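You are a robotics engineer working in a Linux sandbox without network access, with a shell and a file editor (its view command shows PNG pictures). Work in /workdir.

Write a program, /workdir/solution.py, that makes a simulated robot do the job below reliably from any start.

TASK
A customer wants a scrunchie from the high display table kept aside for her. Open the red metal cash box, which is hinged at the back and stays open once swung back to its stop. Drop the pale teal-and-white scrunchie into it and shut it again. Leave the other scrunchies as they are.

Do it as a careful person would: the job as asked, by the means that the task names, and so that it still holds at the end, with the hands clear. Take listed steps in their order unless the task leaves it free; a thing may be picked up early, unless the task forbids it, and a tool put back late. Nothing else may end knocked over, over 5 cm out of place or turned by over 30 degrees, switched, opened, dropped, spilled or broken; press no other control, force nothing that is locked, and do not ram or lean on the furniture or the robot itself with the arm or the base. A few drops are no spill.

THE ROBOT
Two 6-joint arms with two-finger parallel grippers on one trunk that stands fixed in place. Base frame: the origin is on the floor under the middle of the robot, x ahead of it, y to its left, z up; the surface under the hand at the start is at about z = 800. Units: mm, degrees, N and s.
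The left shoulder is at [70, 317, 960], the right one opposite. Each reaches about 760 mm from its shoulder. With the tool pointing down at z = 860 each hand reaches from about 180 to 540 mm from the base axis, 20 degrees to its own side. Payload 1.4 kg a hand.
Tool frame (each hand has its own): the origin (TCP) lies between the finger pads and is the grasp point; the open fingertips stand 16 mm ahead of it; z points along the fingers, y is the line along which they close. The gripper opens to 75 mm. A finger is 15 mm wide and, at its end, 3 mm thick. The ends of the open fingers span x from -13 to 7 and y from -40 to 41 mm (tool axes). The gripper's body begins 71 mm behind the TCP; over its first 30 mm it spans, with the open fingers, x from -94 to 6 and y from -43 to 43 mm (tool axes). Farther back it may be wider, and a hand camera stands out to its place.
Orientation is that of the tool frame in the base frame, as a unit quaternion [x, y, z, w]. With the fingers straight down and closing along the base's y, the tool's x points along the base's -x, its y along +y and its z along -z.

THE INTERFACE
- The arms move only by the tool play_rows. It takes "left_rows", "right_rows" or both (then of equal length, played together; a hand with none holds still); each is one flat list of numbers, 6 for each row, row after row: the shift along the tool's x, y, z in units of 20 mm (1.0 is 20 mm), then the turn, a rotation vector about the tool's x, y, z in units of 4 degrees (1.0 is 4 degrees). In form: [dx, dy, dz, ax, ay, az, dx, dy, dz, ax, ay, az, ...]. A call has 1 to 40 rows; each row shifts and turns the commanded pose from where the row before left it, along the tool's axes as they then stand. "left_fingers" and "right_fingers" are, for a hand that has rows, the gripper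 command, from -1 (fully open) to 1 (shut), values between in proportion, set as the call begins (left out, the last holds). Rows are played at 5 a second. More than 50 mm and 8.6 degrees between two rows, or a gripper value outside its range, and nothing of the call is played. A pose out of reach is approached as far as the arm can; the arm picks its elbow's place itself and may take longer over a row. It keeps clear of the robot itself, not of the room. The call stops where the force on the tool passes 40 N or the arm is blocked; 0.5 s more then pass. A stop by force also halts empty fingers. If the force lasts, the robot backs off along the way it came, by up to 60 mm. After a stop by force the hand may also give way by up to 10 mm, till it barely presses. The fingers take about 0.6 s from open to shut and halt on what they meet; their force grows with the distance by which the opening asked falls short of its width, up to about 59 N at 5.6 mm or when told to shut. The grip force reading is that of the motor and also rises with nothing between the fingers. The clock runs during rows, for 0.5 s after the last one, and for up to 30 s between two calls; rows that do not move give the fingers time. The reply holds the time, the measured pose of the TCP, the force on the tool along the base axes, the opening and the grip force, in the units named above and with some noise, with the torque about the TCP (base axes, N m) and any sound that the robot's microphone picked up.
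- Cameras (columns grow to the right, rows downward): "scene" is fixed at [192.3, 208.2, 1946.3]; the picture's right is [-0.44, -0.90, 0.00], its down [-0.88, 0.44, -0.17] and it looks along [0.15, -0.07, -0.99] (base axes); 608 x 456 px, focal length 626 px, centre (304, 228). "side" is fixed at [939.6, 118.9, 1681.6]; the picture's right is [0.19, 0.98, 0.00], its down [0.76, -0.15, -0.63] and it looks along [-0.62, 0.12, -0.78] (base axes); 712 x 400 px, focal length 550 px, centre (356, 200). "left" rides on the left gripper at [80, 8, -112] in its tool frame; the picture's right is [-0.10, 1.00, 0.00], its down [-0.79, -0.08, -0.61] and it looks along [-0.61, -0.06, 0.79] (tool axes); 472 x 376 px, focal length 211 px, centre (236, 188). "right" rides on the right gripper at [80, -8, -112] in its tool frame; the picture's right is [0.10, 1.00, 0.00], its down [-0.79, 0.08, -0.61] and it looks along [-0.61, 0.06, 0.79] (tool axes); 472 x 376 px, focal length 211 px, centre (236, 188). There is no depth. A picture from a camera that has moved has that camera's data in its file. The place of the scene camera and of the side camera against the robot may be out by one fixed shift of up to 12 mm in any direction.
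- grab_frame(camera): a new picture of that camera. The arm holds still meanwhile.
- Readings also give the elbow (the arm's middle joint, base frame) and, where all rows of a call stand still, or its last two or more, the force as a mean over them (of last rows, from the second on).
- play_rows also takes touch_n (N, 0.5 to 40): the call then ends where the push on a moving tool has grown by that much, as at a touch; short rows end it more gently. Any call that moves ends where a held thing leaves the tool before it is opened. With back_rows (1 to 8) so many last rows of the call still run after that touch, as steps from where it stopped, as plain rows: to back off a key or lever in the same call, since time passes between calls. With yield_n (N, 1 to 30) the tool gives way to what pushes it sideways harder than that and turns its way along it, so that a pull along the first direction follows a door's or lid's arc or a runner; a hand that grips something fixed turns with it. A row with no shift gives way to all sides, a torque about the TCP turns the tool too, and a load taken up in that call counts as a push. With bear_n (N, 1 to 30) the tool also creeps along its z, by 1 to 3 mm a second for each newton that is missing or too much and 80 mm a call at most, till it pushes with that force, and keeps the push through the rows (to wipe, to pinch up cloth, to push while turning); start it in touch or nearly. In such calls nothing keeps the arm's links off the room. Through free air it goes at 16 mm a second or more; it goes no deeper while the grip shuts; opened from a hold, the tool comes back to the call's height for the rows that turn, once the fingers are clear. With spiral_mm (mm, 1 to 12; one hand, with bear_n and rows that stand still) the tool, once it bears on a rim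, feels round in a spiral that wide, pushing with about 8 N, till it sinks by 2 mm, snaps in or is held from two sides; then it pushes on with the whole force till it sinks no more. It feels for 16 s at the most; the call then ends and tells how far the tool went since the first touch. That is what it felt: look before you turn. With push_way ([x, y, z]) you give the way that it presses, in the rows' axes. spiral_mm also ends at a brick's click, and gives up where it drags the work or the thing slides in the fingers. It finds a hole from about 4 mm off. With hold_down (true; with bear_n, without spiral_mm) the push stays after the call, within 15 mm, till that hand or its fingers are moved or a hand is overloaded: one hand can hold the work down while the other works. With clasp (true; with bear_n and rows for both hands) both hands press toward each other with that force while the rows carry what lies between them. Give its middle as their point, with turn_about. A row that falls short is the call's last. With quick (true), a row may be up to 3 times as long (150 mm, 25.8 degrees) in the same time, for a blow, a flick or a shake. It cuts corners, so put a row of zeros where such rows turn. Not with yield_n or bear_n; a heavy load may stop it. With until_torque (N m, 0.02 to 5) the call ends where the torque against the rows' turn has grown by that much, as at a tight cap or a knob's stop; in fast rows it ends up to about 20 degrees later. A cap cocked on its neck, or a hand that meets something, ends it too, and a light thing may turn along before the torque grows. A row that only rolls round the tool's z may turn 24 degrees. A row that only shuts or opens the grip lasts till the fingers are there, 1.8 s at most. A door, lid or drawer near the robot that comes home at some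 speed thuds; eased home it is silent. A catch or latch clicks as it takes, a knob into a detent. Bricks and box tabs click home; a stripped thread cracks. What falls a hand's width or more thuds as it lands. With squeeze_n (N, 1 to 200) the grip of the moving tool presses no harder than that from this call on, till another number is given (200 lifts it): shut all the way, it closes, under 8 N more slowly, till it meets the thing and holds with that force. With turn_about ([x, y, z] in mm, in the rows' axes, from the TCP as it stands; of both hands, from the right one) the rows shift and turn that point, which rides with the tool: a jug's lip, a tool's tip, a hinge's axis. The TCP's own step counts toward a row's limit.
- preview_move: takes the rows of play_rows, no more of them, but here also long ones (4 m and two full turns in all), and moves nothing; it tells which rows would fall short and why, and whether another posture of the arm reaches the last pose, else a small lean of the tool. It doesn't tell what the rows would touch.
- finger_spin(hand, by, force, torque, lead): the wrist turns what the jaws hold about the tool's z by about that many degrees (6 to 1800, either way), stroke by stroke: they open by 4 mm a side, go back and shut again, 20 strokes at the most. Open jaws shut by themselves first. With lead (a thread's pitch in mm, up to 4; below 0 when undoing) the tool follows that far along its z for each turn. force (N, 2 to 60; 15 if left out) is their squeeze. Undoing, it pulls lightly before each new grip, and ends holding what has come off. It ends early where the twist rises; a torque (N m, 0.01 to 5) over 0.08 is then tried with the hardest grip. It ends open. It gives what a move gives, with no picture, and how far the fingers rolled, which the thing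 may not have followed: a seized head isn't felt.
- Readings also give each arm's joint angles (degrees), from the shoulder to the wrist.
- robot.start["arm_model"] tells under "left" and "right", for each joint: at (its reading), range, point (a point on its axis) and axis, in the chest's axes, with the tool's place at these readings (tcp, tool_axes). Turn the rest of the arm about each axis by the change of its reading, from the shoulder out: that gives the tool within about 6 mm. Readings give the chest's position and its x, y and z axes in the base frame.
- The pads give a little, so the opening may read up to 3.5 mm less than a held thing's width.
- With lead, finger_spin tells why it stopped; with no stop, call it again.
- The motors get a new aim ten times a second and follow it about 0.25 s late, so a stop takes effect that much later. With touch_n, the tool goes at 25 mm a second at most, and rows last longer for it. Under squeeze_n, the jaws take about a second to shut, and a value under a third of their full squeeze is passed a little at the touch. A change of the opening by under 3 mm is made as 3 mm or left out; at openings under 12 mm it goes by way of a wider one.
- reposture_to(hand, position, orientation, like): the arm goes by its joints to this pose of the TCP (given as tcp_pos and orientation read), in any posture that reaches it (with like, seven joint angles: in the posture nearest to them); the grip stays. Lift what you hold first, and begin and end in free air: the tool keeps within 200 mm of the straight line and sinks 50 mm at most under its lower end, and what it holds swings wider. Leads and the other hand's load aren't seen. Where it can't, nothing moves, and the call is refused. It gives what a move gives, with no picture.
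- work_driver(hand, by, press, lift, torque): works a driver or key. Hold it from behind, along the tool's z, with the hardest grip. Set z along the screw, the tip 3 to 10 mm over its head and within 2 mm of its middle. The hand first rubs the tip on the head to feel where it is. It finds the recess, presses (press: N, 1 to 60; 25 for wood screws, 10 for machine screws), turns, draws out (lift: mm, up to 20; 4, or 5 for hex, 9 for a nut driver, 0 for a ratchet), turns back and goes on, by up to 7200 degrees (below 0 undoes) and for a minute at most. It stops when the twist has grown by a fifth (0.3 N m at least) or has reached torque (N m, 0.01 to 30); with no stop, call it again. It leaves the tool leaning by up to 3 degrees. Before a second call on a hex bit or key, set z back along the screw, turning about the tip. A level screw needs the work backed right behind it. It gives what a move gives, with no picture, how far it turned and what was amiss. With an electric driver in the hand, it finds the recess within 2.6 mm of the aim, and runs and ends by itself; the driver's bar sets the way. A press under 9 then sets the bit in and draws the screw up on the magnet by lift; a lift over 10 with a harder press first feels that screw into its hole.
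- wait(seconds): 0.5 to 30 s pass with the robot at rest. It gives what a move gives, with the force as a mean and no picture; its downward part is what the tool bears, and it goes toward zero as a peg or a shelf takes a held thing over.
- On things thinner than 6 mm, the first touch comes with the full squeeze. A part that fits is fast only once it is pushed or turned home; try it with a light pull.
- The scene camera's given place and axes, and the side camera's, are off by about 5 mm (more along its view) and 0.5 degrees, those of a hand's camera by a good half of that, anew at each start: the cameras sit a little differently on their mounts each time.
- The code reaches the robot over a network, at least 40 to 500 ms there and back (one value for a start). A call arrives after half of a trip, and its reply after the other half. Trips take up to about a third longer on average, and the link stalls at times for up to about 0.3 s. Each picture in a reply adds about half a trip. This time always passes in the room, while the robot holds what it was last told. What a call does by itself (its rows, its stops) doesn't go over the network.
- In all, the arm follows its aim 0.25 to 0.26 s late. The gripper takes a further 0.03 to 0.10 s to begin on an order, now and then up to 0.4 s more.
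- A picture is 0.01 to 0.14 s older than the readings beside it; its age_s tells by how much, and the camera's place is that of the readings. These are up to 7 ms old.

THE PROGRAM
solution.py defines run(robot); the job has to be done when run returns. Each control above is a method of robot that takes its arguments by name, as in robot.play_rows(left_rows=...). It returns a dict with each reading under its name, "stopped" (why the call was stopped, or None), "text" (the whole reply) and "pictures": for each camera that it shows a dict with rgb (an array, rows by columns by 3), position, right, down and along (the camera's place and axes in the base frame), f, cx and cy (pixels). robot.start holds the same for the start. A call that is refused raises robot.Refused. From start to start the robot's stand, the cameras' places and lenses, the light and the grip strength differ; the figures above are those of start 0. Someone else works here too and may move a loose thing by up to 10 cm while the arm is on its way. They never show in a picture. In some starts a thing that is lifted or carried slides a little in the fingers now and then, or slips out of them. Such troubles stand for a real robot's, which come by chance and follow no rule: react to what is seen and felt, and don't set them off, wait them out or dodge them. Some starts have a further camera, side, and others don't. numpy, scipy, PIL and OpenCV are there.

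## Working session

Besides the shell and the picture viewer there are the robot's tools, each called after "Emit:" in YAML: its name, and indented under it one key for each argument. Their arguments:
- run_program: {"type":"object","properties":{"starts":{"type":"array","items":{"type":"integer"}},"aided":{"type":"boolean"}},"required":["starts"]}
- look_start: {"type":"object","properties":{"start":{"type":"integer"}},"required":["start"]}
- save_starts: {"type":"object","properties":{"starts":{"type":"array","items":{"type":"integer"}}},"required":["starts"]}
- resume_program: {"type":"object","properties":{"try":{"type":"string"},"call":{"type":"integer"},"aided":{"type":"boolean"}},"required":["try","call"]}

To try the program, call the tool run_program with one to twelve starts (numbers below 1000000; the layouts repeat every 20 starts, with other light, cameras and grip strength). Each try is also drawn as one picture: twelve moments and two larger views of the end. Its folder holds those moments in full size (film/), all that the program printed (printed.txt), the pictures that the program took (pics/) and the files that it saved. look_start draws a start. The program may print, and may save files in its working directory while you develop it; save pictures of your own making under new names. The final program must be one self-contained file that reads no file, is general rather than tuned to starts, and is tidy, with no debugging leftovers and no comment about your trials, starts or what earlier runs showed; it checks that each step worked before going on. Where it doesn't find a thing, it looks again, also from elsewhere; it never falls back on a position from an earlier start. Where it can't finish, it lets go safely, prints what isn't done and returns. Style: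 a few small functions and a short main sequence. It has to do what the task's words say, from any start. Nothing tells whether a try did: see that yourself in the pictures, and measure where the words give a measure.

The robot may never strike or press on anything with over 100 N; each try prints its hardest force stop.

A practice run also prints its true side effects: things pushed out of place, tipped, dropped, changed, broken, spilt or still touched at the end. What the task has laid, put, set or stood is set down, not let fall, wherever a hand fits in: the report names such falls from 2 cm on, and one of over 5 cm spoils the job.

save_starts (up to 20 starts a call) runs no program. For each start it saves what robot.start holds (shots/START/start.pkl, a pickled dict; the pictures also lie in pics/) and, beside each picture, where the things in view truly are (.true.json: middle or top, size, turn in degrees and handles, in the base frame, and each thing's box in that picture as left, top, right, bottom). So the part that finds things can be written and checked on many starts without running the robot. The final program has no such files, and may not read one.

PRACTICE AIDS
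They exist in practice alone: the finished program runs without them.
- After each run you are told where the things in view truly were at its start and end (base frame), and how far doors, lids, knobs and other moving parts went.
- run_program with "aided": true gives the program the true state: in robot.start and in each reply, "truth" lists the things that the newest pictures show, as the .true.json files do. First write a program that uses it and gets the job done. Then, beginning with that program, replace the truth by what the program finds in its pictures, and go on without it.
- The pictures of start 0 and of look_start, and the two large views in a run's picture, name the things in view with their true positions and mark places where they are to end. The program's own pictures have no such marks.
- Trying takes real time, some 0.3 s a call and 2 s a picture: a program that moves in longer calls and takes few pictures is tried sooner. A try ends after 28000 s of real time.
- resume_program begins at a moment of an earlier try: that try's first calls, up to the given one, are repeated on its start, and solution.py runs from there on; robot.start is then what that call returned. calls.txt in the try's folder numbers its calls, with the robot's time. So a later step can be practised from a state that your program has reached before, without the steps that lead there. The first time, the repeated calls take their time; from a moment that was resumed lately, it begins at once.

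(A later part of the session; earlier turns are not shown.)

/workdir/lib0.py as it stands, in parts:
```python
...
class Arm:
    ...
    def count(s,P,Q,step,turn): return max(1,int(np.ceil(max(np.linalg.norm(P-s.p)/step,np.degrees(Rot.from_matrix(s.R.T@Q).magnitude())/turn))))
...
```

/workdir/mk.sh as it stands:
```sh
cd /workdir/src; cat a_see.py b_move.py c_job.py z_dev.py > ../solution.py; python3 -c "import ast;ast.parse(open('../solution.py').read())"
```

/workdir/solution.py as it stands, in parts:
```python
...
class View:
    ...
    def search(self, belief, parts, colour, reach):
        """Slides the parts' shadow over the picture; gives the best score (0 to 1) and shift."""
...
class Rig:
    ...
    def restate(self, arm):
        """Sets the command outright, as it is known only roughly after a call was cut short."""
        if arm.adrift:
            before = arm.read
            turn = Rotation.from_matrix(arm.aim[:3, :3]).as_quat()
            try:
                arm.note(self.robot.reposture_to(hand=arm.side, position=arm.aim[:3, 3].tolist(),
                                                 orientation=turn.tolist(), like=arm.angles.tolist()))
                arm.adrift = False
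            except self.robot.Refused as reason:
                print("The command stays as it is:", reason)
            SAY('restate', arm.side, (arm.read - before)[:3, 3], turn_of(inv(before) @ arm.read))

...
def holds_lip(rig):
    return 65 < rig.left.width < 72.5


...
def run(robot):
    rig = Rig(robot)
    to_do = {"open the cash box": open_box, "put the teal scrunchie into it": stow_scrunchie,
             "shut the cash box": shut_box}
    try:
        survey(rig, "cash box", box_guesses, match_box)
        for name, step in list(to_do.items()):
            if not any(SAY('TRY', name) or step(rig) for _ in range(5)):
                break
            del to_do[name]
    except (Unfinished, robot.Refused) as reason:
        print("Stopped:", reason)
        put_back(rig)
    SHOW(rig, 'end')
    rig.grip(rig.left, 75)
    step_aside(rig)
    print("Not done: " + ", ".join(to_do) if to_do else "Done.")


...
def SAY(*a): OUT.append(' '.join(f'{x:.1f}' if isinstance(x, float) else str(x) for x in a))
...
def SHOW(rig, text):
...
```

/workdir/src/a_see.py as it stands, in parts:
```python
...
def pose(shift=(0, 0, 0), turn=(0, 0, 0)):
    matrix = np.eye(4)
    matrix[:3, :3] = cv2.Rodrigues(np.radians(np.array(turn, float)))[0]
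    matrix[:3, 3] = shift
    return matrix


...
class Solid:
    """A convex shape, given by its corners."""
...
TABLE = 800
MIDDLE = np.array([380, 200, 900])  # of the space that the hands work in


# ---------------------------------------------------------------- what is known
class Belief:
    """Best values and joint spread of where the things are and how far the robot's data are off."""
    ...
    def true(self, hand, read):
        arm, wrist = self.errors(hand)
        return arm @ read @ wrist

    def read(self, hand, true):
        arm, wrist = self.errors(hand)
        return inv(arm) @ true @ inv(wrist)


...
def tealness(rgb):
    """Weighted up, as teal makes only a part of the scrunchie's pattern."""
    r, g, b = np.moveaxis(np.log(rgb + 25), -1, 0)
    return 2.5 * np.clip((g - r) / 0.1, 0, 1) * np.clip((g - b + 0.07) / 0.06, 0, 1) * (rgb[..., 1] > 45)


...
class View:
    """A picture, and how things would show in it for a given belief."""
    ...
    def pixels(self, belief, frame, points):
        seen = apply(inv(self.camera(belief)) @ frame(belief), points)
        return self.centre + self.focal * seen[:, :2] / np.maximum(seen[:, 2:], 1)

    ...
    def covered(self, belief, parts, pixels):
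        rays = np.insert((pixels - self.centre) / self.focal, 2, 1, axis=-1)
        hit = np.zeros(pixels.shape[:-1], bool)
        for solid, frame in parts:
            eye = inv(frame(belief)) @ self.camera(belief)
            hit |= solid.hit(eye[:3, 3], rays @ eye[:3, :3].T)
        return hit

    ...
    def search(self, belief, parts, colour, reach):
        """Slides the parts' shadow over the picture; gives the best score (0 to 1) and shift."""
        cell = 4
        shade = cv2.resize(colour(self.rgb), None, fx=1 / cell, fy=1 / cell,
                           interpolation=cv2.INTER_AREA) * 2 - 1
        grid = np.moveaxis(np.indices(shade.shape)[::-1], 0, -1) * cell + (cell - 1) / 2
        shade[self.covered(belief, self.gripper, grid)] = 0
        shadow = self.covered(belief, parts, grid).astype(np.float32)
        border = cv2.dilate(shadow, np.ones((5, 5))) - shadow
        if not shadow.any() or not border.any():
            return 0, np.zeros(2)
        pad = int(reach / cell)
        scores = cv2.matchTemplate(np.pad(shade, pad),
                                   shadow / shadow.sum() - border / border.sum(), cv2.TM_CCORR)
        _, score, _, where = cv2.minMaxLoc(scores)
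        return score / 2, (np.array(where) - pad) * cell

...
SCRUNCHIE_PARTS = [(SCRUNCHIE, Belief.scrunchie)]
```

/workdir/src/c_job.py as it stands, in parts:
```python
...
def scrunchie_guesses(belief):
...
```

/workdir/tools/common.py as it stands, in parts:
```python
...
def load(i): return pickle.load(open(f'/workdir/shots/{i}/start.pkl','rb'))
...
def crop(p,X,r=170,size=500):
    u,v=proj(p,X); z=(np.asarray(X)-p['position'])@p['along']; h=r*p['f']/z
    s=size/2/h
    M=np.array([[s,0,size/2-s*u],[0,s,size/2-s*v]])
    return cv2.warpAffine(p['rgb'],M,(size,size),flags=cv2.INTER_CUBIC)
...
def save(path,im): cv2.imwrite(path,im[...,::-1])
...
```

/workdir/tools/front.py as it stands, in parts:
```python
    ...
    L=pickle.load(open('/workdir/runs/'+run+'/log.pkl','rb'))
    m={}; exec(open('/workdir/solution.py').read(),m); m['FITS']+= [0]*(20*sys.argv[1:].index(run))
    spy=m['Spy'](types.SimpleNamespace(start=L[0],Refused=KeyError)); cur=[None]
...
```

View /workdir/runs/063_start10/fit013.jpg

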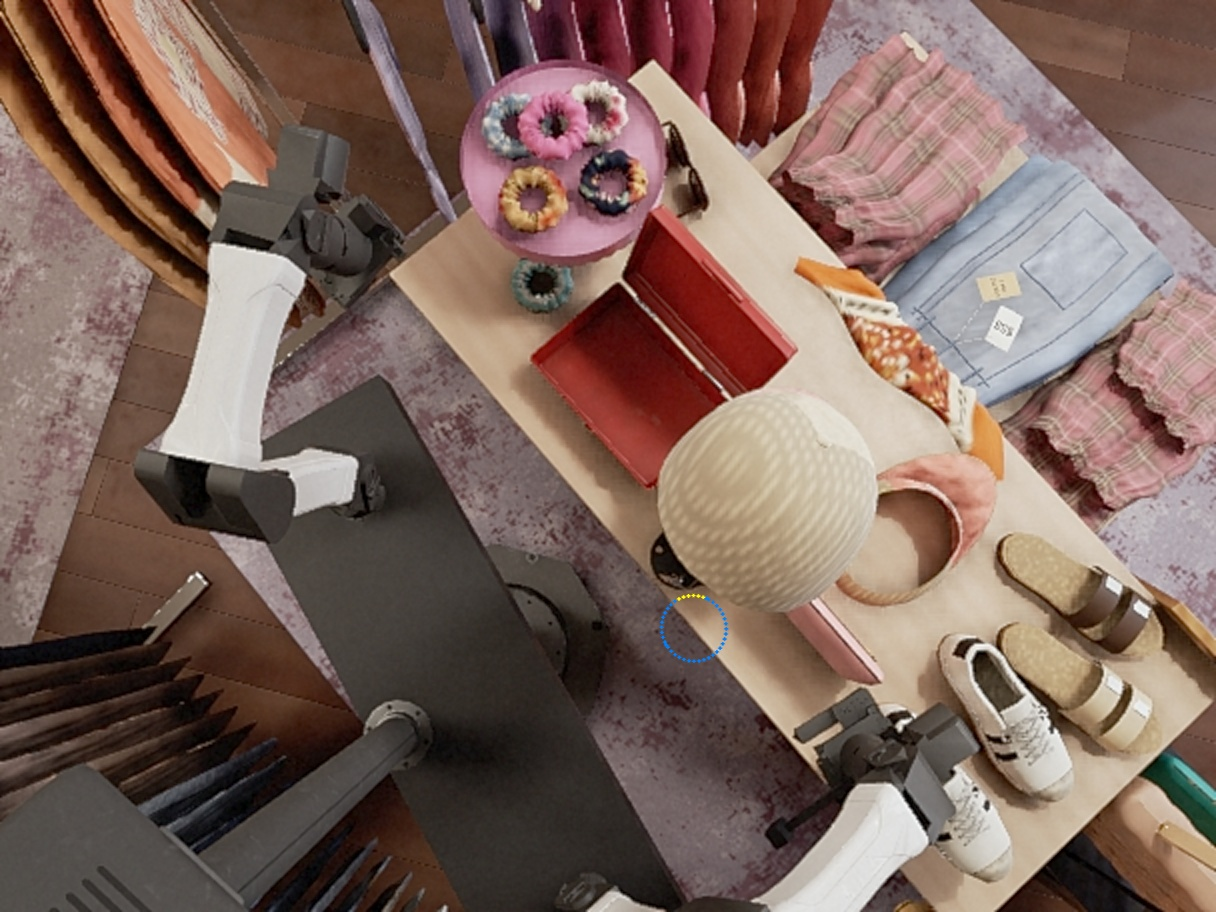

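```bash
cd /workdir; ls shots | tr '\n' ' '; ls tools; cat > /tmp/t_reach.py <<'E'
import sys,pickle,glob,json,os
import numpy as np
src=open('/workdir/src/a_see.py').read()+open('/workdir/src/b_move.py').read()+open('/workdir/src/c_job.py').read()
def NOTE(*a): pass
exec(src)
np.set_printoptions(precision=2,suppress=True,linewidth=200)
for d in sorted(glob.glob('/workdir/shots/*'),key=lambda p:int(p.split('/')[-1])):
    st=pickle.load(open(d+'/start.pkl','rb'))
    o=d.split('/')[-1]
    for cam in ('scene','side'):
        if cam not in st['pictures']: continue
        v=View(cam,st['pictures'][cam]); b=Belief()
        res=[]
        for g in scrunchie_guesses(b):
            cell=4
            shade = cv2.resize(tealness(v.rgb), None, fx=1 / cell, fy=1 / cell, interpolation=cv2.INTER_AREA) * 2 - 1
            grid = np.moveaxis(np.indices(shade.shape)[::-1], 0, -1) * cell + (cell - 1) / 2
            shadow = v.covered(g, SCRUNCHIE_PARTS, grid).astype(np.float32)
            border = cv2.dilate(shadow, np.ones((5, 5))) - shadow
            pad=100
            sc = cv2.matchTemplate(np.pad(shade, pad), shadow / shadow.sum() - border / border.sum(), cv2.TM_CCORR)/2
            c=v.pixels(g,Belief.scrunchie,[(0,0,0)])[0]
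            r=[]
            for k in range(3):
                _,s,_,w=cv2.minMaxLoc(sc); r.append((round(s,2),tuple(int(x) for x in c+(np.array(w)-pad)*cell)))
                cv2.circle(sc,w,8,-1,-1)
            res.append(r)
        best=max(res,key=lambda r:r[0][0])
        o+=f' | {cam} {best}'
    print(o)
E
python3 /tmp/t_reach.py
```

```text
0 1 10 11 12 13 14 16 17 18 19 2 20 21 22 24 25 26 27 3 30 31 32 33 34 36 37 39 4 5 6 7 8 9 an.py
ba.py
boss.py
cap.py
coll.py
common.py
dv.py
fing.py
fr.py
front.py
g.py
guard.py
jo.py
jo2.py
kin.py
mm.py
mom.py
mont.py
o.sh
p10.py
p11.py
p12.py
p13.py
p14.py
p15.py
p16.py
p17.py
p18.py
p19.py
p2.py
p20.py
p3.py
p4.py
p5.py
p6.py
p7.py
p8.py
p9.py
pathchk.py
pl.sh
pm.py
reach.py
replay.py
shape.py
shape2.py
sm.sh
steps.py
stiff.py
stiff2.py
sum.py
t1.py
t2.py
t3.py
t4.py
t5.py
u1.py
u10.py
u11.py
u2.py
u3.py
u4.py
u5.py
u6.py
u7.py
u8.py
u9.py
v1.py
v2.py
v3.py
v4.py
w1.py
w2.py
w3.py
w4.py
y1.py
y2.py
y3.py
y4.py
y5.py
y6.py
y7.py
y8.py
z1.py
z2.py
z3.py
z4.py
0 | scene [(1.0, (117, 246)), (0.18, (133, 218)), (0.13, (101, 274))] | side [(0.76, (469, 208)), (0.13, (101, 416)), (0.13, (513, 416))]
1 | scene [(0.75, (174, 184)), (0.33, (586, 104)), (0.12, (142, -15))] | side [(0.81, (422, 234)), (0.44, (714, 6)), (0.14, (30, 410))]
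2 | scene [(1.12, (114, 170)), (0.21, (86, 154)), (0.2, (130, 142))] | side [(0.99, (428, 289)), (0.19, (412, 317)), (0.16, (456, 273))]
3 | scene [(0.91, (119, 175)), (0.17, (531, 399)), (0.16, (95, 199))] | side [(0.87, (428, 220)), (0.71, (704, 52)), (0.58, (664, 36))]
4 | scene [(0.83, (145, 195)), (0.58, (577, 115)), (0.13, (25, -16))] | side [(1.0, (263, 290)), (0.19, (235, 306)), (0.15, (279, 318))]
5 | scene [(0.93, (169, 214)), (0.13, (397, 470)), (0.13, (461, 470))] | side [(0.99, (426, 321)), (0.16, (442, 349)), (0.16, (454, 305))]
6 | scene [(0.94, (155, 145)), (0.16, (187, 137)), (0.13, (507, 61))] | side [(0.92, (442, 243)), (0.15, (414, 227)), (0.14, (426, 271))]
7 | scene [(1.01, (495, 298)), (0.18, (503, 330)), (0.16, (467, 314))] | side [(0.95, (192, 158)), (0.13, (24, -17)), (0.13, (68, -17))]
8 | scene [(0.96, (123, 167)), (0.15, (107, 195)), (0.14, (151, 151))] | side [(0.98, (227, 175)), (0.15, (155, -16)), (0.15, (31, -16))]
9 | scene [(1.02, (124, 162)), (0.23, (140, 134)), (0.18, (96, 178))] | side [(1.06, (408, 289)), (0.52, (12, 185)), (0.21, (368, 25))]
10 | scene [(1.06, (285, 96)), (0.74, (597, 388)), (0.13, (621, 40))] | side [(0.9, (452, 218)), (0.16, (480, 202)), (0.12, (68, -17))]
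11 | scene [(0.87, (112, 232)), (0.13, (128, 204)), (0.12, (96, 260))] | side [(0.7, (330, 312)), (0.19, (358, 296)), (0.19, (302, 328))]
12 | scene [(1.02, (111, 259)), (0.17, (95, 287)), (0.14, (127, 231))] | side [(0.95, (344, 321)), (0.3, (172, -10)), (0.18, (328, 349))]
13 | scene [(0.91, (103, 209)), (0.2, (575, 1)), (0.16, (291, 29))] | side [(0.86, (431, 307)), (0.38, (283, 19)), (0.32, (411, 335))]
14 | scene [(0.92, (256, 131)), (0.13, (628, 159)), (0.13, (628, 207))] | side [(0.93, (415, 312)), (0.35, (619, 184)), (0.32, (523, 112))]
16 | scene [(0.89, (110, 177)), (0.14, (138, 161)), (0.12, (82, 193))] | side [(0.83, (274, 217)), (0.13, (726, 301)), (0.13, (726, 97))]
17 | scene [(1.03, (131, 255)), (0.18, (147, 227)), (0.15, (103, 271))] | side [(0.93, (437, 243)), (0.3, (421, 271)), (0.17, (457, 271))]
18 | scene [(0.97, (109, 194)), (0.17, (269, 38)), (0.16, (609, 358))] | side [(0.79, (337, 310)), (0.37, (309, 326)), (0.25, (369, 302))]
19 | scene [(1.0, (104, 200)), (0.39, (616, 320)), (0.23, (608, 28))] | side [(0.88, (464, 219)), (0.15, (460, 251)), (0.13, (72, 415))]
20 | scene [(1.0, (163, 335)), (0.15, (147, 307)), (0.15, (191, 319))] | side [(0.81, (358, 321)), (0.21, (330, 337)), (0.13, (386, 305))]
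21 | scene [(0.96, (156, 179)), (0.72, (536, 3)), (0.14, (-15, 175))] | side [(0.61, (339, 325)), (0.32, (91, 81)), (0.29, (315, 349))]
22 | scene [(1.06, (118, 181)), (0.13, (-17, 65)), (0.13, (-17, 125))] | side [(0.85, (262, 194)), (0.16, (666, 214)), (0.14, (622, 410))]
24 | scene [(1.04, (120, 226)), (0.18, (104, 254)), (0.15, (148, 210))] | side [(0.79, (426, 288)), (0.22, (334, 64)), (0.19, (458, 292))]
25 | scene [(0.91, (246, 133)), (0.15, (274, 117)), (0.12, (98, -22))] | side [(0.98, (500, 215)), (0.92, (664, 19)), (0.51, (704, 0))]
26 | scene [(0.97, (324, 158)), (0.21, (296, 142)), (0.12, (628, 114))] | side [(0.87, (361, 302)), (0.38, (333, 318)), (0.3, (593, 42))]
27 | scene [(0.92, (148, 193)), (0.13, (496, -14)), (0.12, (460, -14))] | side [(0.58, (371, 306)), (0.34, (343, 322)), (0.24, (403, 302))]
30 | scene [(0.88, (106, 179)), (0.13, (122, 151)), (0.12, (-17, 155))] | side [(0.92, (437, 302)), (0.19, (433, 334)), (0.13, (93, -17))]
31 | scene [(0.72, (136, 124)), (0.12, (120, 472)), (0.12, (48, 472))] | side [(1.1, (476, 255)), (0.33, (-3, 311)), (0.25, (280, 23))]
32 | scene [(0.89, (125, 172)), (0.13, (33, 472)), (0.13, (73, 472))] | side [(0.9, (429, 256)), (0.2, (517, 296)), (0.17, (401, 272))]
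33 | scene [(0.87, (125, 182)), (0.14, (109, 210)), (0.13, (93, 178))] | side [(0.88, (348, 334)), (0.28, (108, 30)), (0.16, (324, 358))]
34 | scene [(0.99, (147, 288)), (0.13, (119, 304)), (0.12, (-16, 132))] | side [(0.93, (353, 318)), (0.24, (161, 34)), (0.2, (329, 342))]
36 | scene [(0.91, (119, 160)), (0.13, (111, 192)), (0.13, (147, 144))] | side [(0.92, (341, 301)), (0.35, (313, 321)), (0.24, (425, 25))]
37 | scene [(0.78, (432, 186)), (0.12, (-19, 78)), (0.12, (-19, 218))] | side [(0.9, (267, 280)), (0.18, (239, 296)), (0.17, (291, 304))]
39 | scene [(0.72, (148, 208)), (0.13, (124, -15)), (0.13, (392, -15))] | side [(0.83, (338, 304)), (0.25, (306, 324)), (0.19, (370, 296))]
```

```bash
cd /workdir/src; cp a_see.py a_see_v16.py; cp c_job.py c_job_v16.py; cp b_move.py b_move_v16.py
python3 - <<'E'
p='a_see.py'; s=open(p).read()
s=s.replace('''MIDDLE = np.array([380, 200, 900])  # of the space that the hands work in
''','''MIDDLE = np.array([380, 200, 900])  # of the space that the hands work in
WITHIN_REACH = Solid([(x, y, z) for x in (150, 750) for y in (-100, 850) for z in (TABLE, TABLE + 200)])
''')
s=s.replace('''        shade[self.covered(belief, self.gripper, grid)] = 0
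''','''        shade[self.covered(belief, self.gripper, grid)] = 0
        shade[~self.covered(belief, [(WITHIN_REACH, lambda _: pose())], grid)] = 0
''')
open(p,'w').write(s)
E
cat > /tmp/t_reach2.py <<'E'
import sys,pickle,glob,json,os
import numpy as np
src=open('/workdir/src/a_see.py').read()+open('/workdir/src/b_move.py').read()+open('/workdir/src/c_job.py').read()
def NOTE(*a): pass
exec(src)
np.set_printoptions(precision=2,suppress=True,linewidth=200)
for d in sorted(glob.glob('/workdir/shots/*'),key=lambda p:int(p.split('/')[-1])):
    st=pickle.load(open(d+'/start.pkl','rb'))
    o=d.split('/')[-1]
    for cam in ('scene','side'):
        if cam not in st['pictures']: continue
        v=View(cam,st['pictures'][cam]); b=Belief()
        res=[]
        for g in scrunchie_guesses(b):
            cell=4
            shade = cv2.resize(tealness(v.rgb), None, fx=1 / cell, fy=1 / cell, interpolation=cv2.INTER_AREA) * 2 - 1
            grid = np.moveaxis(np.indices(shade.shape)[::-1], 0, -1) * cell + (cell - 1) / 2
            shade[~v.covered(g, [(WITHIN_REACH, lambda _: pose())], grid)] = 0
            shadow = v.covered(g, SCRUNCHIE_PARTS, grid).astype(np.float32)
            border = cv2.dilate(shadow, np.ones((5, 5))) - shadow
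            pad=100
            sc = cv2.matchTemplate(np.pad(shade, pad), shadow / shadow.sum() - border / border.sum(), cv2.TM_CCORR)/2
            c=v.pixels(g,Belief.scrunchie,[(0,0,0)])[0]
            r=[]
            for k in range(3):
                _,s,_,w=cv2.minMaxLoc(sc); r.append((round(s,2),tuple(int(x) for x in c+(np.array(w)-pad)*cell)))
                cv2.circle(sc,w,8,-1,-1)
            res.append(r)
        best=max(res,key=lambda r:r[0][0])
        o+=f' | {cam} {best[:2]}'
    print(o)
E
python3 /tmp/t_reach2.py
```

```text
0 | scene [(1.0, (117, 246)), (0.18, (133, 218))] | side [(0.76, (469, 208)), (0.13, (581, 48))]
1 | scene [(0.75, (174, 184)), (0.14, (446, 228))] | side [(0.81, (422, 234)), (0.15, (614, 306))]
2 | scene [(1.12, (114, 170)), (0.21, (86, 154))] | side [(0.99, (428, 289)), (0.19, (412, 317))]
3 | scene [(0.91, (119, 175)), (0.16, (95, 199))] | side [(0.87, (428, 220)), (0.15, (272, 404))]
4 | scene [(0.83, (145, 195)), (0.13, (97, 75))] | side [(1.0, (263, 290)), (0.19, (235, 306))]
5 | scene [(0.93, (169, 214)), (0.13, (101, 470))] | side [(0.99, (426, 321)), (0.16, (442, 349))]
6 | scene [(0.94, (155, 145)), (0.16, (187, 137))] | side [(0.92, (442, 243)), (0.15, (414, 227))]
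7 | scene [(1.01, (495, 298)), (0.18, (503, 330))] | side [(0.95, (192, 158)), (0.13, (380, -17))]
8 | scene [(0.96, (123, 167)), (0.15, (107, 195))] | side [(0.98, (227, 175)), (0.15, (331, -16))]
9 | scene [(1.02, (124, 162)), (0.23, (140, 134))] | side [(1.06, (408, 289)), (0.13, (188, 321))]
10 | scene [(1.06, (285, 96)), (0.13, (137, 152))] | side [(0.9, (452, 218)), (0.16, (480, 202))]
11 | scene [(0.87, (112, 232)), (0.13, (128, 204))] | side [(0.7, (330, 312)), (0.19, (358, 296))]
12 | scene [(1.02, (111, 259)), (0.17, (95, 287))] | side [(0.95, (344, 321)), (0.18, (328, 349))]
13 | scene [(0.91, (103, 209)), (0.14, (119, 181))] | side [(0.86, (431, 307)), (0.32, (411, 335))]
14 | scene [(0.92, (256, 131)), (0.12, (224, 135))] | side [(0.93, (415, 312)), (0.31, (391, 336))]
16 | scene [(0.89, (110, 177)), (0.14, (138, 161))] | side [(0.83, (274, 217)), (0.13, (430, 65))]
17 | scene [(1.03, (131, 255)), (0.18, (147, 227))] | side [(0.93, (437, 243)), (0.3, (421, 271))]
18 | scene [(0.97, (109, 194)), (0.14, (37, 210))] | side [(0.79, (337, 310)), (0.37, (309, 326))]
19 | scene [(1.0, (104, 200)), (0.21, (132, 184))] | side [(0.88, (464, 219)), (0.15, (460, 251))]
20 | scene [(1.0, (163, 335)), (0.15, (147, 307))] | side [(0.81, (358, 321)), (0.21, (330, 337))]
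21 | scene [(0.96, (156, 179)), (0.14, (-15, 179))] | side [(0.61, (339, 325)), (0.29, (315, 349))]
22 | scene [(1.06, (118, 181)), (0.13, (458, 101))] | side [(0.85, (262, 194)), (0.14, (218, 410))]
24 | scene [(1.04, (120, 226)), (0.18, (104, 254))] | side [(0.79, (426, 288)), (0.19, (458, 292))]
25 | scene [(0.91, (246, 133)), (0.15, (274, 117))] | side [(0.98, (500, 215)), (0.17, (412, 127))]
26 | scene [(0.97, (324, 158)), (0.21, (296, 142))] | side [(0.87, (361, 302)), (0.38, (333, 318))]
27 | scene [(0.92, (148, 193)), (0.13, (-7, 369))] | side [(0.58, (371, 306)), (0.34, (343, 322))]
30 | scene [(0.88, (106, 179)), (0.13, (122, 151))] | side [(0.92, (437, 302)), (0.19, (433, 334))]
31 | scene [(0.72, (136, 124)), (0.12, (44, 320))] | side [(1.1, (476, 255)), (0.14, (688, 327))]
32 | scene [(0.89, (125, 172)), (0.13, (57, 396))] | side [(0.9, (429, 256)), (0.2, (517, 296))]
33 | scene [(0.87, (125, 182)), (0.14, (109, 210))] | side [(0.88, (348, 334)), (0.16, (324, 358))]
34 | scene [(0.99, (147, 288)), (0.13, (119, 304))] | side [(0.93, (353, 318)), (0.2, (329, 342))]
36 | scene [(0.91, (119, 160)), (0.13, (111, 192))] | side [(0.92, (341, 301)), (0.35, (313, 321))]
37 | scene [(0.78, (432, 186)), (0.11, (460, 202))] | side [(0.9, (267, 280)), (0.18, (239, 296))]
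39 | scene [(0.72, (148, 208)), (0.13, (300, -15))] | side [(0.83, (338, 304)), (0.25, (306, 324))]
```

```bash
cd /workdir; ls start0/pics; python3 - <<'E'
import json,glob
for f in glob.glob('/workdir/shots/0/pics/*scene*.true.json'):
    d=json.load(open(f))
    for t in (d if isinstance(d,list) else d.get('things',d)):
        if 'scrunch' in str(t) or 'cash' in str(t): print(t)
E
python3 - <<'E'
from PIL import Image
a=Image.open('/workdir/start0/pics/000_left.png'); b=Image.open('/workdir/start0/pics/000_scene.png'); c=Image.open('/workdir/start0/pics/000_side.png')
print(a.size,b.size,c.size)
b2=b.crop((0,130,260,330)).resize((780,600),Image.LANCZOS); c2=c.crop((380,130,640,330)).resize((780,600),Image.LANCZOS)
m=Image.new('RGB',(1560,600)); m.paste(b2,(0,0)); m.paste(c2,(780,0)); m.save('/workdir/view/chk_target.png')
E
```

```text
000_left.json
000_left.png
000_right.json
000_right.png
000_scene.json
000_scene.png
000_side.json
000_side.png
{'name': 'scrunchie', 'centre': [426.0, 403.0, 971.0], 'size': [88.0, 84.0, 28.0], 'yaw': -10.0, 'tilt': 1, 'foot_top_z': [957.0, 986.0], 'box': [92, 219, 151, 278]}
{'name': 'cash box', 'centre': [386.0, 172.0, 826.0], 'size': [250.0, 168.0, 53.0], 'yaw': -79.0, 'tilt': 0, 'foot_top_z': [800.0, 853.0], 'box': [198, 151, 347, 291]}
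{'name': 'scrunchie', 'centre': [387.0, 432.0, 943.0], 'size': [88.0, 84.0, 28.0], 'yaw': -110.0, 'tilt': 0, 'foot_top_z': [929.0, 957.0], 'box': [91, 252, 149, 309]}
{'name': 'scrunchie', 'centre': [418.0, 531.0, 943.0], 'size': [88.0, 84.0, 28.0], 'yaw': -160.0, 'tilt': 0, 'foot_top_z': [929.0, 957.0], 'box': [25, 262, 84, 320]}
{'name': 'scrunchie', 'centre': [456.0, 492.0, 971.0], 'size': [88.0, 84.0, 28.0], 'yaw': -60.0, 'tilt': 1, 'foot_top_z': [957.0, 986.0], 'box': [31, 228, 91, 287]}
{'name': 'scrunchie', 'centre': [488.0, 398.0, 943.0], 'size': [88.0, 84.0, 28.0], 'yaw': 100.0, 'tilt': 0, 'foot_top_z': [929.0, 957.0], 'box': [85, 188, 142, 244]}
(472, 376) (608, 456) (712, 400)
```

View /workdir/view/chk_target.png

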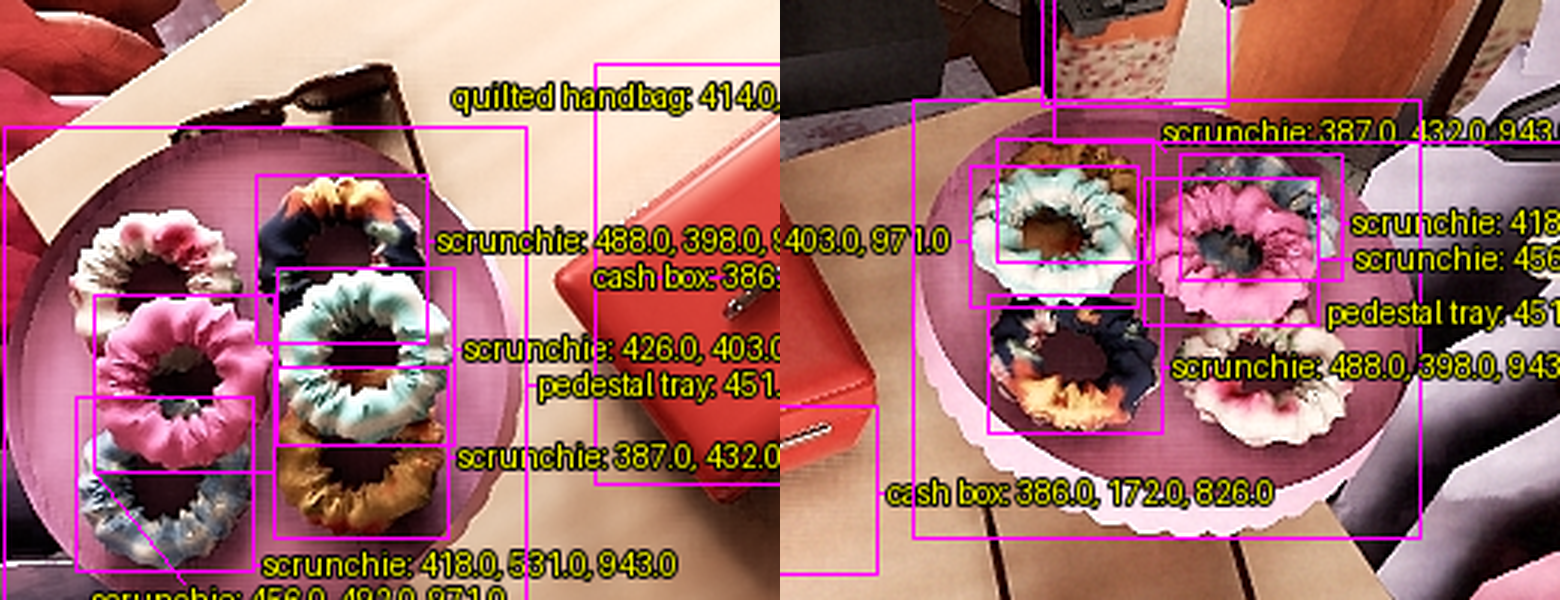

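```bash
cd /workdir; cat > tools/final.py <<'E'
import re, ast, builtins
s = ''.join(open(f'/workdir/src/{n}.py').read() for n in ('a_see', 'b_move', 'c_job'))
s = s.replace("SAY('TRY', name) or ", "")
s = s.replace("            before = arm.read\n", "")
s = re.sub(r"    free = (holds_lip.*)\n    SAY\('foot'.*\n    return free\n", r"    return \1\n", s)
s = ''.join(l for l in s.splitlines(True) if not re.match(r'\s*(SAY|SHOW|NOTE)\(', l))
assert not re.search(r'SAY|SHOW|NOTE|TRUTH|truth', s)
open('/workdir/solution.py', 'w').write(s)
tree = ast.parse(s)
# unused locals and unused top-level names
for f in ast.walk(tree):
    if isinstance(f, ast.FunctionDef):
        st = {n.id for n in ast.walk(f) if isinstance(n, ast.Name) and isinstance(n.ctx, ast.Store)} | {a.arg for a in f.args.args}
        ld = {n.id for n in ast.walk(f) if isinstance(n, ast.Name) and isinstance(n.ctx, ast.Load)}
        un = st - ld - {'_', 'self'}
        if un: print('unused in', f.name, un)
loads = {n.id for n in ast.walk(tree) if isinstance(n, ast.Name) and isinstance(n.ctx, ast.Load)} | {n.attr for n in ast.walk(tree) if isinstance(n, ast.Attribute)}
defs = {n.name for n in ast.walk(tree) if isinstance(n, (ast.FunctionDef, ast.ClassDef))} | {t.id for n in tree.body if isinstance(n, ast.Assign) for t in n.targets if isinstance(t, ast.Name)}
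print('never used:', {d for d in defs - loads if not d.startswith('__')})
stores = {n.id for n in ast.walk(tree) if isinstance(n, ast.Name) and isinstance(n.ctx, ast.Store)} | {n.arg for n in ast.walk(tree) if isinstance(n, ast.arg)} | defs | {(a.asname or a.name) for n in ast.walk(tree) if isinstance(n, (ast.Import, ast.ImportFrom)) for a in n.names} | {n.name for n in ast.walk(tree) if isinstance(n, ast.ExceptHandler)}
print('undefined:', {n.id for n in ast.walk(tree) if isinstance(n, ast.Name)} - stores - set(dir(builtins)))
print('lines', s.count('\n'), 'long:', [(i + 1, len(l)) for i, l in enumerate(s.splitlines()) if len(l) > 110])
E
python3 tools/final.py; sh mk.sh
```

```text
never used: {'run'}
undefined: set()
lines 1056 long: []
```

```bash
cd /workdir; python3 tools/final.py; md5sum solution.py; cp solution.py src/final_v17.py
```

```text
never used: {'run'}
undefined: set()
lines 1056 long: []
ed2416e2ff3226a4d7e097b8b7095ef0  solution.py
```

Emit:
run_program:
  starts: [50,51,52,53,54,55]

```text
start 50: the program ran to its end; ended at 227 s after 122 calls; force stops 0; side effects: none; picture: runs/064_start50/film.png
truly, at the start (base frame, mm): scrunchie middle [497.0, 473.0, 971.0], turned -10.0 degrees; cash box middle [457.0, 243.0, 826.0], turned -79.0 degrees; shoe riser middle [515.0, -407.0, 828.0], turned 100.0 degrees; sneaker middle [516.0, -412.0, 904.0], turned 94.0 degrees; zip pouch middle [503.0, -165.0, 857.0], turned 100.0 degrees; sneaker middle [656.0, -400.0, 848.0], turned 92.0 degrees; scrunchie middle [458.0, 502.0, 943.0], turned -110.0 degrees; scrunchie middle [489.0, 601.0, 943.0], turned -160.0 degrees; sweater on a hanger middle [156.0, 942.0, 941.0], turned 86.0 degrees; sweater on a hanger middle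 [111.0, 945.0, 941.0], turned 86.0 degrees; quilted handbag middle [484.0, 25.0, 880.0], turned 100.0 degrees; visor middle [689.0, -121.0, 836.0], turned 96.0 degrees; pedestal tray middle [521.0, 534.0, 873.0], turned 100.0 degrees; sweater on a hanger middle [65.0, 949.0, 941.0], turned 86.0 degrees; woven shoulder bag middle [436.0, 11.0, 1072.0], turned 100.0 degrees; scrunchie middle [526.0, 563.0, 971.0], turned -60.0 degrees
truly, at the end (base frame, mm): cash box middle [458.0, 243.0, 827.0], turned -78.0 degrees; scrunchie middle [458.0, 502.0, 943.0], turned -110.0 degrees; scrunchie middle [489.0, 601.0, 943.0], turned -160.0 degrees; scrunchie middle [526.0, 563.0, 971.0], turned -60.0 degrees; zip pouch middle [503.0, -165.0, 857.0], turned 100.0 degrees; sneaker middle [516.0, -412.0, 904.0], turned 94.0 degrees; pedestal tray middle [521.0, 534.0, 873.0], turned 100.0 degrees; scrunchie middle [558.0, 469.0, 943.0], turned 100.0 degrees; shoe riser middle [515.0, -407.0, 828.0], turned 100.0 degrees; woven shoulder bag middle [436.0, 11.0, 1072.0], turned 100.0 degrees; cash box lid middle [456.0, 243.0, 876.0], turned to -0.0 degrees (shut 0.0, open 105.0); scrunchie middle [585.0, 565.0, 943.0], turned 150.0 degrees; quilted handbag middle [484.0, 25.0, 880.0], turned 100.0 degrees
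truly, parts that move: cash box lid turns from 0 (shut) to 105 (open) degrees: -0 at the start, -0 to 105 on the way, -0 at the end
Done.

start 51: the program ran to its end; ended at 225 s after 140 calls; force stops 0; side effects: none; picture: runs/064_start51/film.png
truly, at the start (base frame, mm): scrunchie middle [461.0, 438.0, 971.0], turned -10.0 degrees; cash box middle [422.0, 208.0, 826.0], turned -79.0 degrees; zip pouch middle [467.0, -201.0, 857.0], turned 100.0 degrees; shoe riser middle [479.0, -443.0, 828.0], turned 100.0 degrees; sneaker middle [480.0, -448.0, 904.0], turned 94.0 degrees; scrunchie middle [423.0, 467.0, 943.0], turned -110.0 degrees; scrunchie middle [454.0, 566.0, 943.0], turned -160.0 degrees; quilted handbag middle [449.0, -10.0, 880.0], turned 100.0 degrees; woven shoulder bag middle [401.0, -24.0, 1072.0], turned 100.0 degrees; pedestal tray middle [486.0, 498.0, 873.0], turned 100.0 degrees; scrunchie middle [491.0, 528.0, 971.0], turned -60.0 degrees; visor middle [654.0, -157.0, 836.0], turned 96.0 degrees; sweater on a hanger middle [121.0, 907.0, 941.0], turned 86.0 degrees; scrunchie middle [523.0, 434.0, 943.0], turned 100.0 degrees; sweater on a hanger middle [75.0, 910.0, 941.0], turned 86.0 degrees; scrunchie middle [550.0, 530.0, 943.0], turned 150.0 degrees
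truly, at the end (base frame, mm): scrunchie middle [445.0, 213.0, 817.0], turned -12.0 degrees; cash box middle [437.0, 209.0, 827.0], turned -78.0 degrees; scrunchie middle [422.0, 467.0, 943.0], turned -110.0 degrees; scrunchie middle [454.0, 566.0, 943.0], turned -160.0 degrees; scrunchie middle [491.0, 528.0, 971.0], turned -60.0 degrees; zip pouch middle [467.0, -201.0, 857.0], turned 100.0 degrees; pedestal tray middle [486.0, 498.0, 873.0], turned 100.0 degrees; woven shoulder bag middle [401.0, -24.0, 1072.0], turned 100.0 degrees; scrunchie middle [524.0, 434.0, 943.0], turned 101.0 degrees; sneaker middle [480.0, -448.0, 904.0], turned 94.0 degrees; shoe riser middle [479.0, -443.0, 828.0], turned 100.0 degrees; scrunchie middle [550.0, 530.0, 943.0], turned 150.0 degrees; cash box lid middle [435.0, 209.0, 876.0], turned to -0.0 degrees (shut 0.0, open 105.0); quilted handbag middle [449.0, -12.0, 880.0], turned 100.0 degrees
truly, parts that move: cash box lid turns from 0 (shut) to 105 (open) degrees: -0 at the start, -0 to 105 on the way, -0 at the end
Done.

start 52: the program ran to its end; ended at 184 s after 106 calls; force stops 0; side effects: none; picture: runs/064_start52/film.png
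truly, at the start (base frame, mm): scrunchie middle [497.0, 473.0, 971.0], turned -10.0 degrees; cash box middle [457.0, 243.0, 826.0], turned -79.0 degrees; shoe riser middle [515.0, -407.0, 828.0], turned 100.0 degrees; sneaker middle [516.0, -412.0, 904.0], turned 94.0 degrees; zip pouch middle [503.0, -165.0, 857.0], turned 100.0 degrees; sneaker middle [656.0, -400.0, 848.0], turned 92.0 degrees; scrunchie middle [458.0, 502.0, 943.0], turned -110.0 degrees; sweater on a hanger middle [156.0, 942.0, 941.0], turned 86.0 degrees; scrunchie middle [489.0, 601.0, 943.0], turned -160.0 degrees; sweater on a hanger middle [111.0, 945.0, 941.0], turned 86.0 degrees; quilted handbag middle [484.0, 25.0, 880.0], turned 100.0 degrees; sweater on a hanger middle [65.0, 949.0, 941.0], turned 86.0 degrees; visor middle [689.0, -121.0, 836.0], turned 96.0 degrees; woven shoulder bag middle [436.0, 11.0, 1072.0], turned 100.0 degrees; pedestal tray middle [521.0, 534.0, 873.0], turned 100.0 degrees; scrunchie middle [526.0, 563.0, 971.0], turned -60.0 degrees
truly, at the end (base frame, mm): scrunchie middle [459.0, 256.0, 817.0], turned -6.0 degrees; cash box middle [459.0, 244.0, 827.0], turned -79.0 degrees; scrunchie middle [458.0, 502.0, 943.0], turned -110.0 degrees; scrunchie middle [489.0, 601.0, 943.0], turned -160.0 degrees; scrunchie middle [526.0, 563.0, 971.0], turned -60.0 degrees; zip pouch middle [503.0, -165.0, 857.0], turned 100.0 degrees; pedestal tray middle [521.0, 534.0, 873.0], turned 100.0 degrees; sneaker middle [516.0, -412.0, 904.0], turned 94.0 degrees; scrunchie middle [558.0, 469.0, 943.0], turned 100.0 degrees; shoe riser middle [515.0, -407.0, 828.0], turned 100.0 degrees; woven shoulder bag middle [436.0, 11.0, 1072.0], turned 100.0 degrees;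 cash box lid middle [457.0, 243.0, 876.0], turned to -0.0 degrees (shut 0.0, open 105.0); scrunchie middle [585.0, 565.0, 943.0], turned 150.0 degrees; quilted handbag middle [484.0, 25.0, 880.0], turned 100.0 degrees
truly, parts that move: cash box lid turns from 0 (shut) to 105 (open) degrees: -0 at the start, -0 to 105 on the way, -0 at the end
Done.

start 53: the program ran to its end; ended at 210 s after 108 calls; force stops 0; side effects: none; picture: runs/064_start53/film.png
truly, at the start (base frame, mm): scrunchie middle [461.0, 438.0, 971.0], turned -10.0 degrees; cash box middle [422.0, 208.0, 826.0], turned -79.0 degrees; zip pouch middle [467.0, -201.0, 857.0], turned 100.0 degrees; shoe riser middle [479.0, -443.0, 828.0], turned 100.0 degrees; sneaker middle [480.0, -448.0, 904.0], turned 94.0 degrees; scrunchie middle [423.0, 467.0, 943.0], turned -110.0 degrees; scrunchie middle [454.0, 566.0, 943.0], turned -160.0 degrees; quilted handbag middle [449.0, -10.0, 880.0], turned 100.0 degrees; pedestal tray middle [486.0, 498.0, 873.0], turned 100.0 degrees; woven shoulder bag middle [401.0, -24.0, 1072.0], turned 100.0 degrees; scrunchie middle [491.0, 528.0, 971.0], turned -60.0 degrees; sneaker middle [620.0, -436.0, 848.0], turned 92.0 degrees; visor middle [654.0, -157.0, 836.0], turned 96.0 degrees; scrunchie middle [523.0, 434.0, 943.0], turned 100.0 degrees; sweater on a hanger middle [121.0, 907.0, 941.0], turned 86.0 degrees; scrunchie middle [550.0, 530.0, 943.0], turned 150.0 degrees
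truly, at the end (base frame, mm): scrunchie middle [433.0, 211.0, 817.0], turned -16.0 degrees; cash box middle [431.0, 209.0, 827.0], turned -78.0 degrees; scrunchie middle [422.0, 468.0, 943.0], turned -110.0 degrees; scrunchie middle [454.0, 566.0, 943.0], turned -160.0 degrees; zip pouch middle [467.0, -201.0, 857.0], turned 100.0 degrees; scrunchie middle [491.0, 528.0, 971.0], turned -60.0 degrees; pedestal tray middle [486.0, 498.0, 873.0], turned 100.0 degrees; woven shoulder bag middle [401.0, -24.0, 1072.0], turned 100.0 degrees; scrunchie middle [524.0, 434.0, 943.0], turned 100.0 degrees; sneaker middle [480.0, -448.0, 904.0], turned 94.0 degrees; shoe riser middle [479.0, -443.0, 828.0], turned 100.0 degrees; scrunchie middle [550.0, 530.0, 943.0], turned 150.0 degrees; cash box lid middle [429.0, 209.0, 876.0], turned to -0.0 degrees (shut 0.0, open 105.0); quilted handbag middle [449.0, -11.0, 880.0], turned 100.0 degrees
truly, parts that move: cash box lid turns from 0 (shut) to 105 (open) degrees: -0 at the start, -0 to 105 on the way, -0 at the end
Done.

start 54: the program ran to its end; ended at 201 s after 126 calls; force stops 0; side effects: none; picture: runs/064_start54/film.png
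truly, at the start (base frame, mm): scrunchie middle [497.0, 473.0, 971.0], turned -10.0 degrees; cash box middle [457.0, 243.0, 826.0], turned -79.0 degrees; shoe riser middle [515.0, -407.0, 828.0], turned 100.0 degrees; sneaker middle [516.0, -412.0, 904.0], turned 94.0 degrees; zip pouch middle [503.0, -165.0, 857.0], turned 100.0 degrees; sneaker middle [656.0, -400.0, 848.0], turned 92.0 degrees; scrunchie middle [458.0, 502.0, 943.0], turned -110.0 degrees; scrunchie middle [489.0, 601.0, 943.0], turned -160.0 degrees; sweater on a hanger middle [156.0, 942.0, 941.0], turned 86.0 degrees; sweater on a hanger middle [111.0, 945.0, 941.0], turned 86.0 degrees; quilted handbag middle [484.0, 25.0, 880.0], turned 100.0 degrees; visor middle [689.0, -121.0, 836.0], turned 96.0 degrees; sweater on a hanger middle [65.0, 949.0, 941.0], turned 86.0 degrees; woven shoulder bag middle [436.0, 11.0, 1072.0], turned 100.0 degrees; pedestal tray middle [521.0, 534.0, 873.0], turned 100.0 degrees; scrunchie middle [526.0, 563.0, 971.0], turned -60.0 degrees
truly, at the end (base frame, mm): scrunchie middle [446.0, 258.0, 817.0], turned -7.0 degrees; cash box middle [446.0, 247.0, 827.0], turned -79.0 degrees; scrunchie middle [457.0, 502.0, 943.0], turned -110.0 degrees; scrunchie middle [489.0, 601.0, 943.0], turned -160.0 degrees; zip pouch middle [503.0, -165.0, 857.0], turned 100.0 degrees; scrunchie middle [526.0, 563.0, 971.0], turned -60.0 degrees; sneaker middle [516.0, -412.0, 904.0], turned 94.0 degrees; woven shoulder bag middle [436.0, 11.0, 1072.0], turned 100.0 degrees; pedestal tray middle [521.0, 534.0, 873.0], turned 100.0 degrees; shoe riser middle [515.0, -407.0, 828.0], turned 100.0 degrees; scrunchie middle [559.0, 470.0, 943.0], turned 100.0 degrees;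 cash box lid middle [444.0, 246.0, 876.0], turned to -0.0 degrees (shut 0.0, open 105.0); scrunchie middle [585.0, 565.0, 943.0], turned 150.0 degrees; quilted handbag middle [484.0, 25.0, 880.0], turned 100.0 degrees
truly, parts that move: cash box lid turns from 0 (shut) to 105 (open) degrees: -0 at the start, -0 to 105 on the way, -0 at the end
Done.

start 55: the program ran to its end; ended at 28 s after 13 calls; force stops 0; side effects: none; picture: runs/064_start55/film.png
truly, at the start (base frame, mm): scrunchie middle [736.0, -116.0, 971.0], turned -55.0 degrees; cash box middle [545.0, -251.0, 826.0], turned -124.0 degrees; cash box lid middle [543.0, -250.0, 876.0], turned to -0.0 degrees (shut 0.0, open 105.0); quilted handbag middle [410.0, -425.0, 880.0], turned 55.0 degrees; woven shoulder bag middle [366.0, -400.0, 1072.0], turned 55.0 degrees; zip pouch middle [288.0, -572.0, 857.0], turned 55.0 degrees; scrunchie middle [729.0, -69.0, 943.0], turned -155.0 degrees; scrunchie middle [777.0, -163.0, 943.0], turned 55.0 degrees; sweater on a hanger middle [737.0, 559.0, 941.0], turned 41.0 degrees; pedestal tray middle [796.0, -91.0, 873.0], turned 55.0 degrees; sweater on a hanger middle [767.0, 525.0, 941.0], turned 41.0 degrees; sweater on a hanger middle [797.0, 490.0, 941.0], turned 41.0 degrees; visor middle [451.0, -673.0, 836.0], turned 51.0 degrees
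truly, at the end (base frame, mm): scrunchie middle [736.0, -116.0, 971.0], turned -55.0 degrees; cash box middle [545.0, -251.0, 826.0], turned -124.0 degrees; cash box lid middle [543.0, -250.0, 876.0], turned to -0.0 degrees (shut 0.0, open 105.0); quilted handbag middle [410.0, -425.0, 880.0], turned 55.0 degrees; woven shoulder bag middle [366.0, -400.0, 1072.0], turned 55.0 degrees; zip pouch middle [288.0, -572.0, 857.0], turned 55.0 degrees; scrunchie middle [729.0, -69.0, 943.0], turned -155.0 degrees; scrunchie middle [777.0, -163.0, 943.0], turned 55.0 degrees; pedestal tray middle [796.0, -91.0, 873.0], turned 55.0 degrees; visor middle [451.0, -673.0, 836.0], turned 51.0 degrees
truly, parts that move: cash box lid turns from 0 (shut) to 105 (open) degrees: -0 at the start, -0 to -0 on the way, -0 at the end
Stopped: the cash box was not found
Not done: open the cash box, put the teal scrunchie into it, shut the cash box
```

View /workdir/runs/064_start55/film.png

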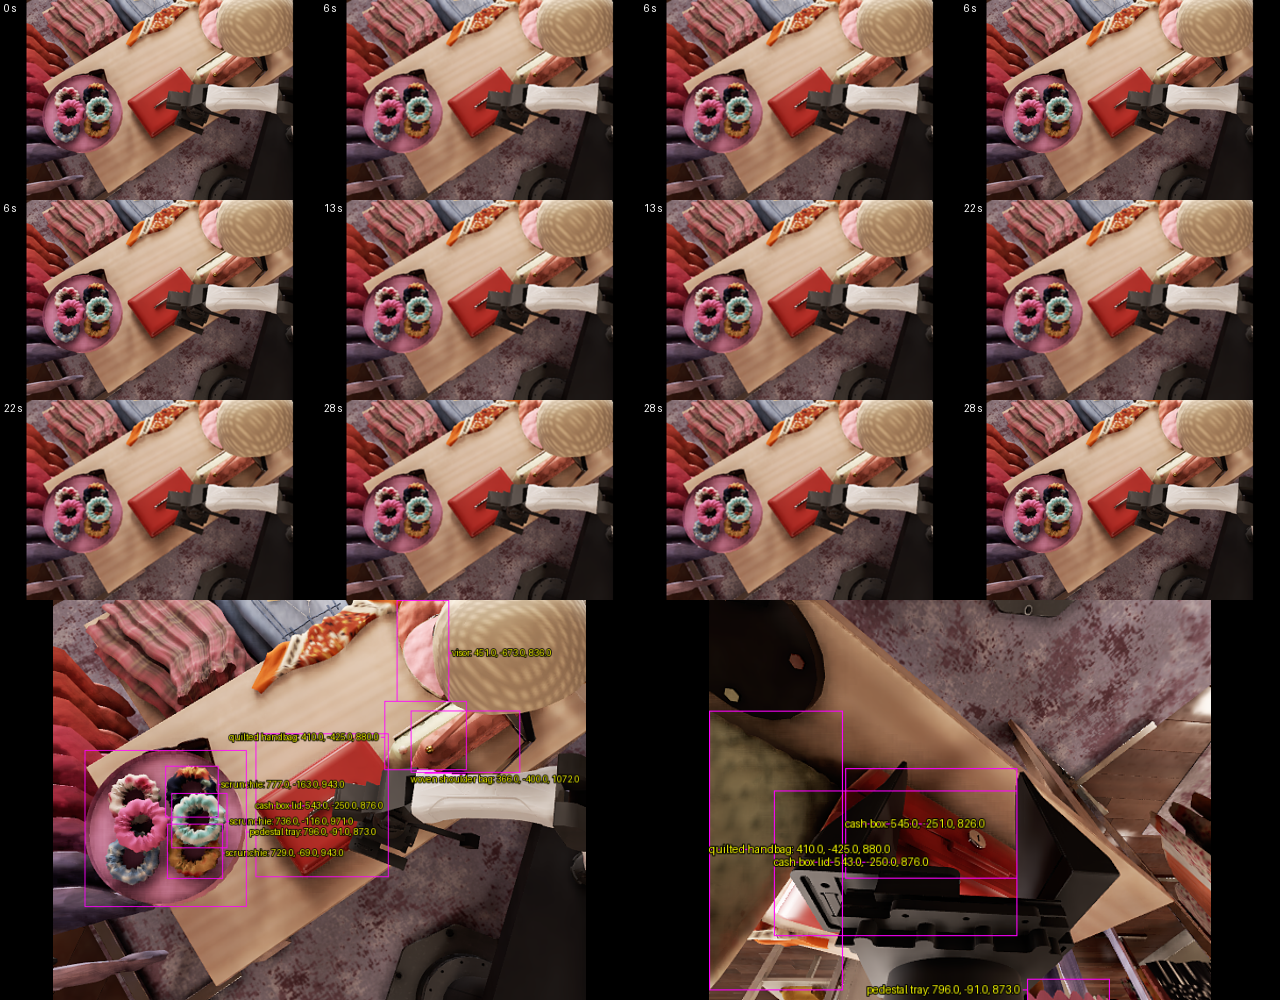

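Emit:
save_starts:
  starts: [55,75,95,115,135,155,175,195,215,235,255,275,1015,2015,3015,4015,5015,6015,7015,8015]

```text
shots/55: start.pkl, pics/000_scene.true.json, pics/000_right.true.json, pics/000_left.true.json, pics/000_side.true.json
shots/75: start.pkl, pics/000_scene.true.json, pics/000_right.true.json, pics/000_left.true.json, pics/000_side.true.json
start 95: the simulator could not run this start; take another
start 115: the simulator could not run this start; take another
start 135: the simulator could not run this start; take another
shots/155: start.pkl, pics/000_scene.true.json, pics/000_right.true.json, pics/000_left.true.json, pics/000_side.true.json
shots/175: start.pkl, pics/000_scene.true.json, pics/000_right.true.json, pics/000_left.true.json, pics/000_side.true.json
start 195: the simulator could not run this start; take another
start 215: the simulator could not run this start; take another
start 235: the simulator could not run this start; take another
shots/255: start.pkl, pics/000_scene.true.json, pics/000_right.true.json, pics/000_left.true.json, pics/000_side.true.json
start 275: the simulator could not run this start; take another
start 1015: the simulator could not run this start; take another
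start 2015: the simulator could not run this start; take another
start 3015: the simulator could not run this start; take another
shots/4015: start.pkl, pics/000_scene.true.json, pics/000_right.true.json, pics/000_left.true.json, pics/000_side.true.json
start 5015: the simulator could not run this start; take another
shots/6015: start.pkl, pics/000_scene.true.json, pics/000_right.true.json, pics/000_left.true.json, pics/000_side.true.json
shots/7015: start.pkl, pics/000_scene.true.json, pics/000_right.true.json, pics/000_left.true.json, pics/000_side.true.json
shots/8015: start.pkl, pics/000_scene.true.json, pics/000_right.true.json, pics/000_left.true.json, pics/000_side.true.json
```

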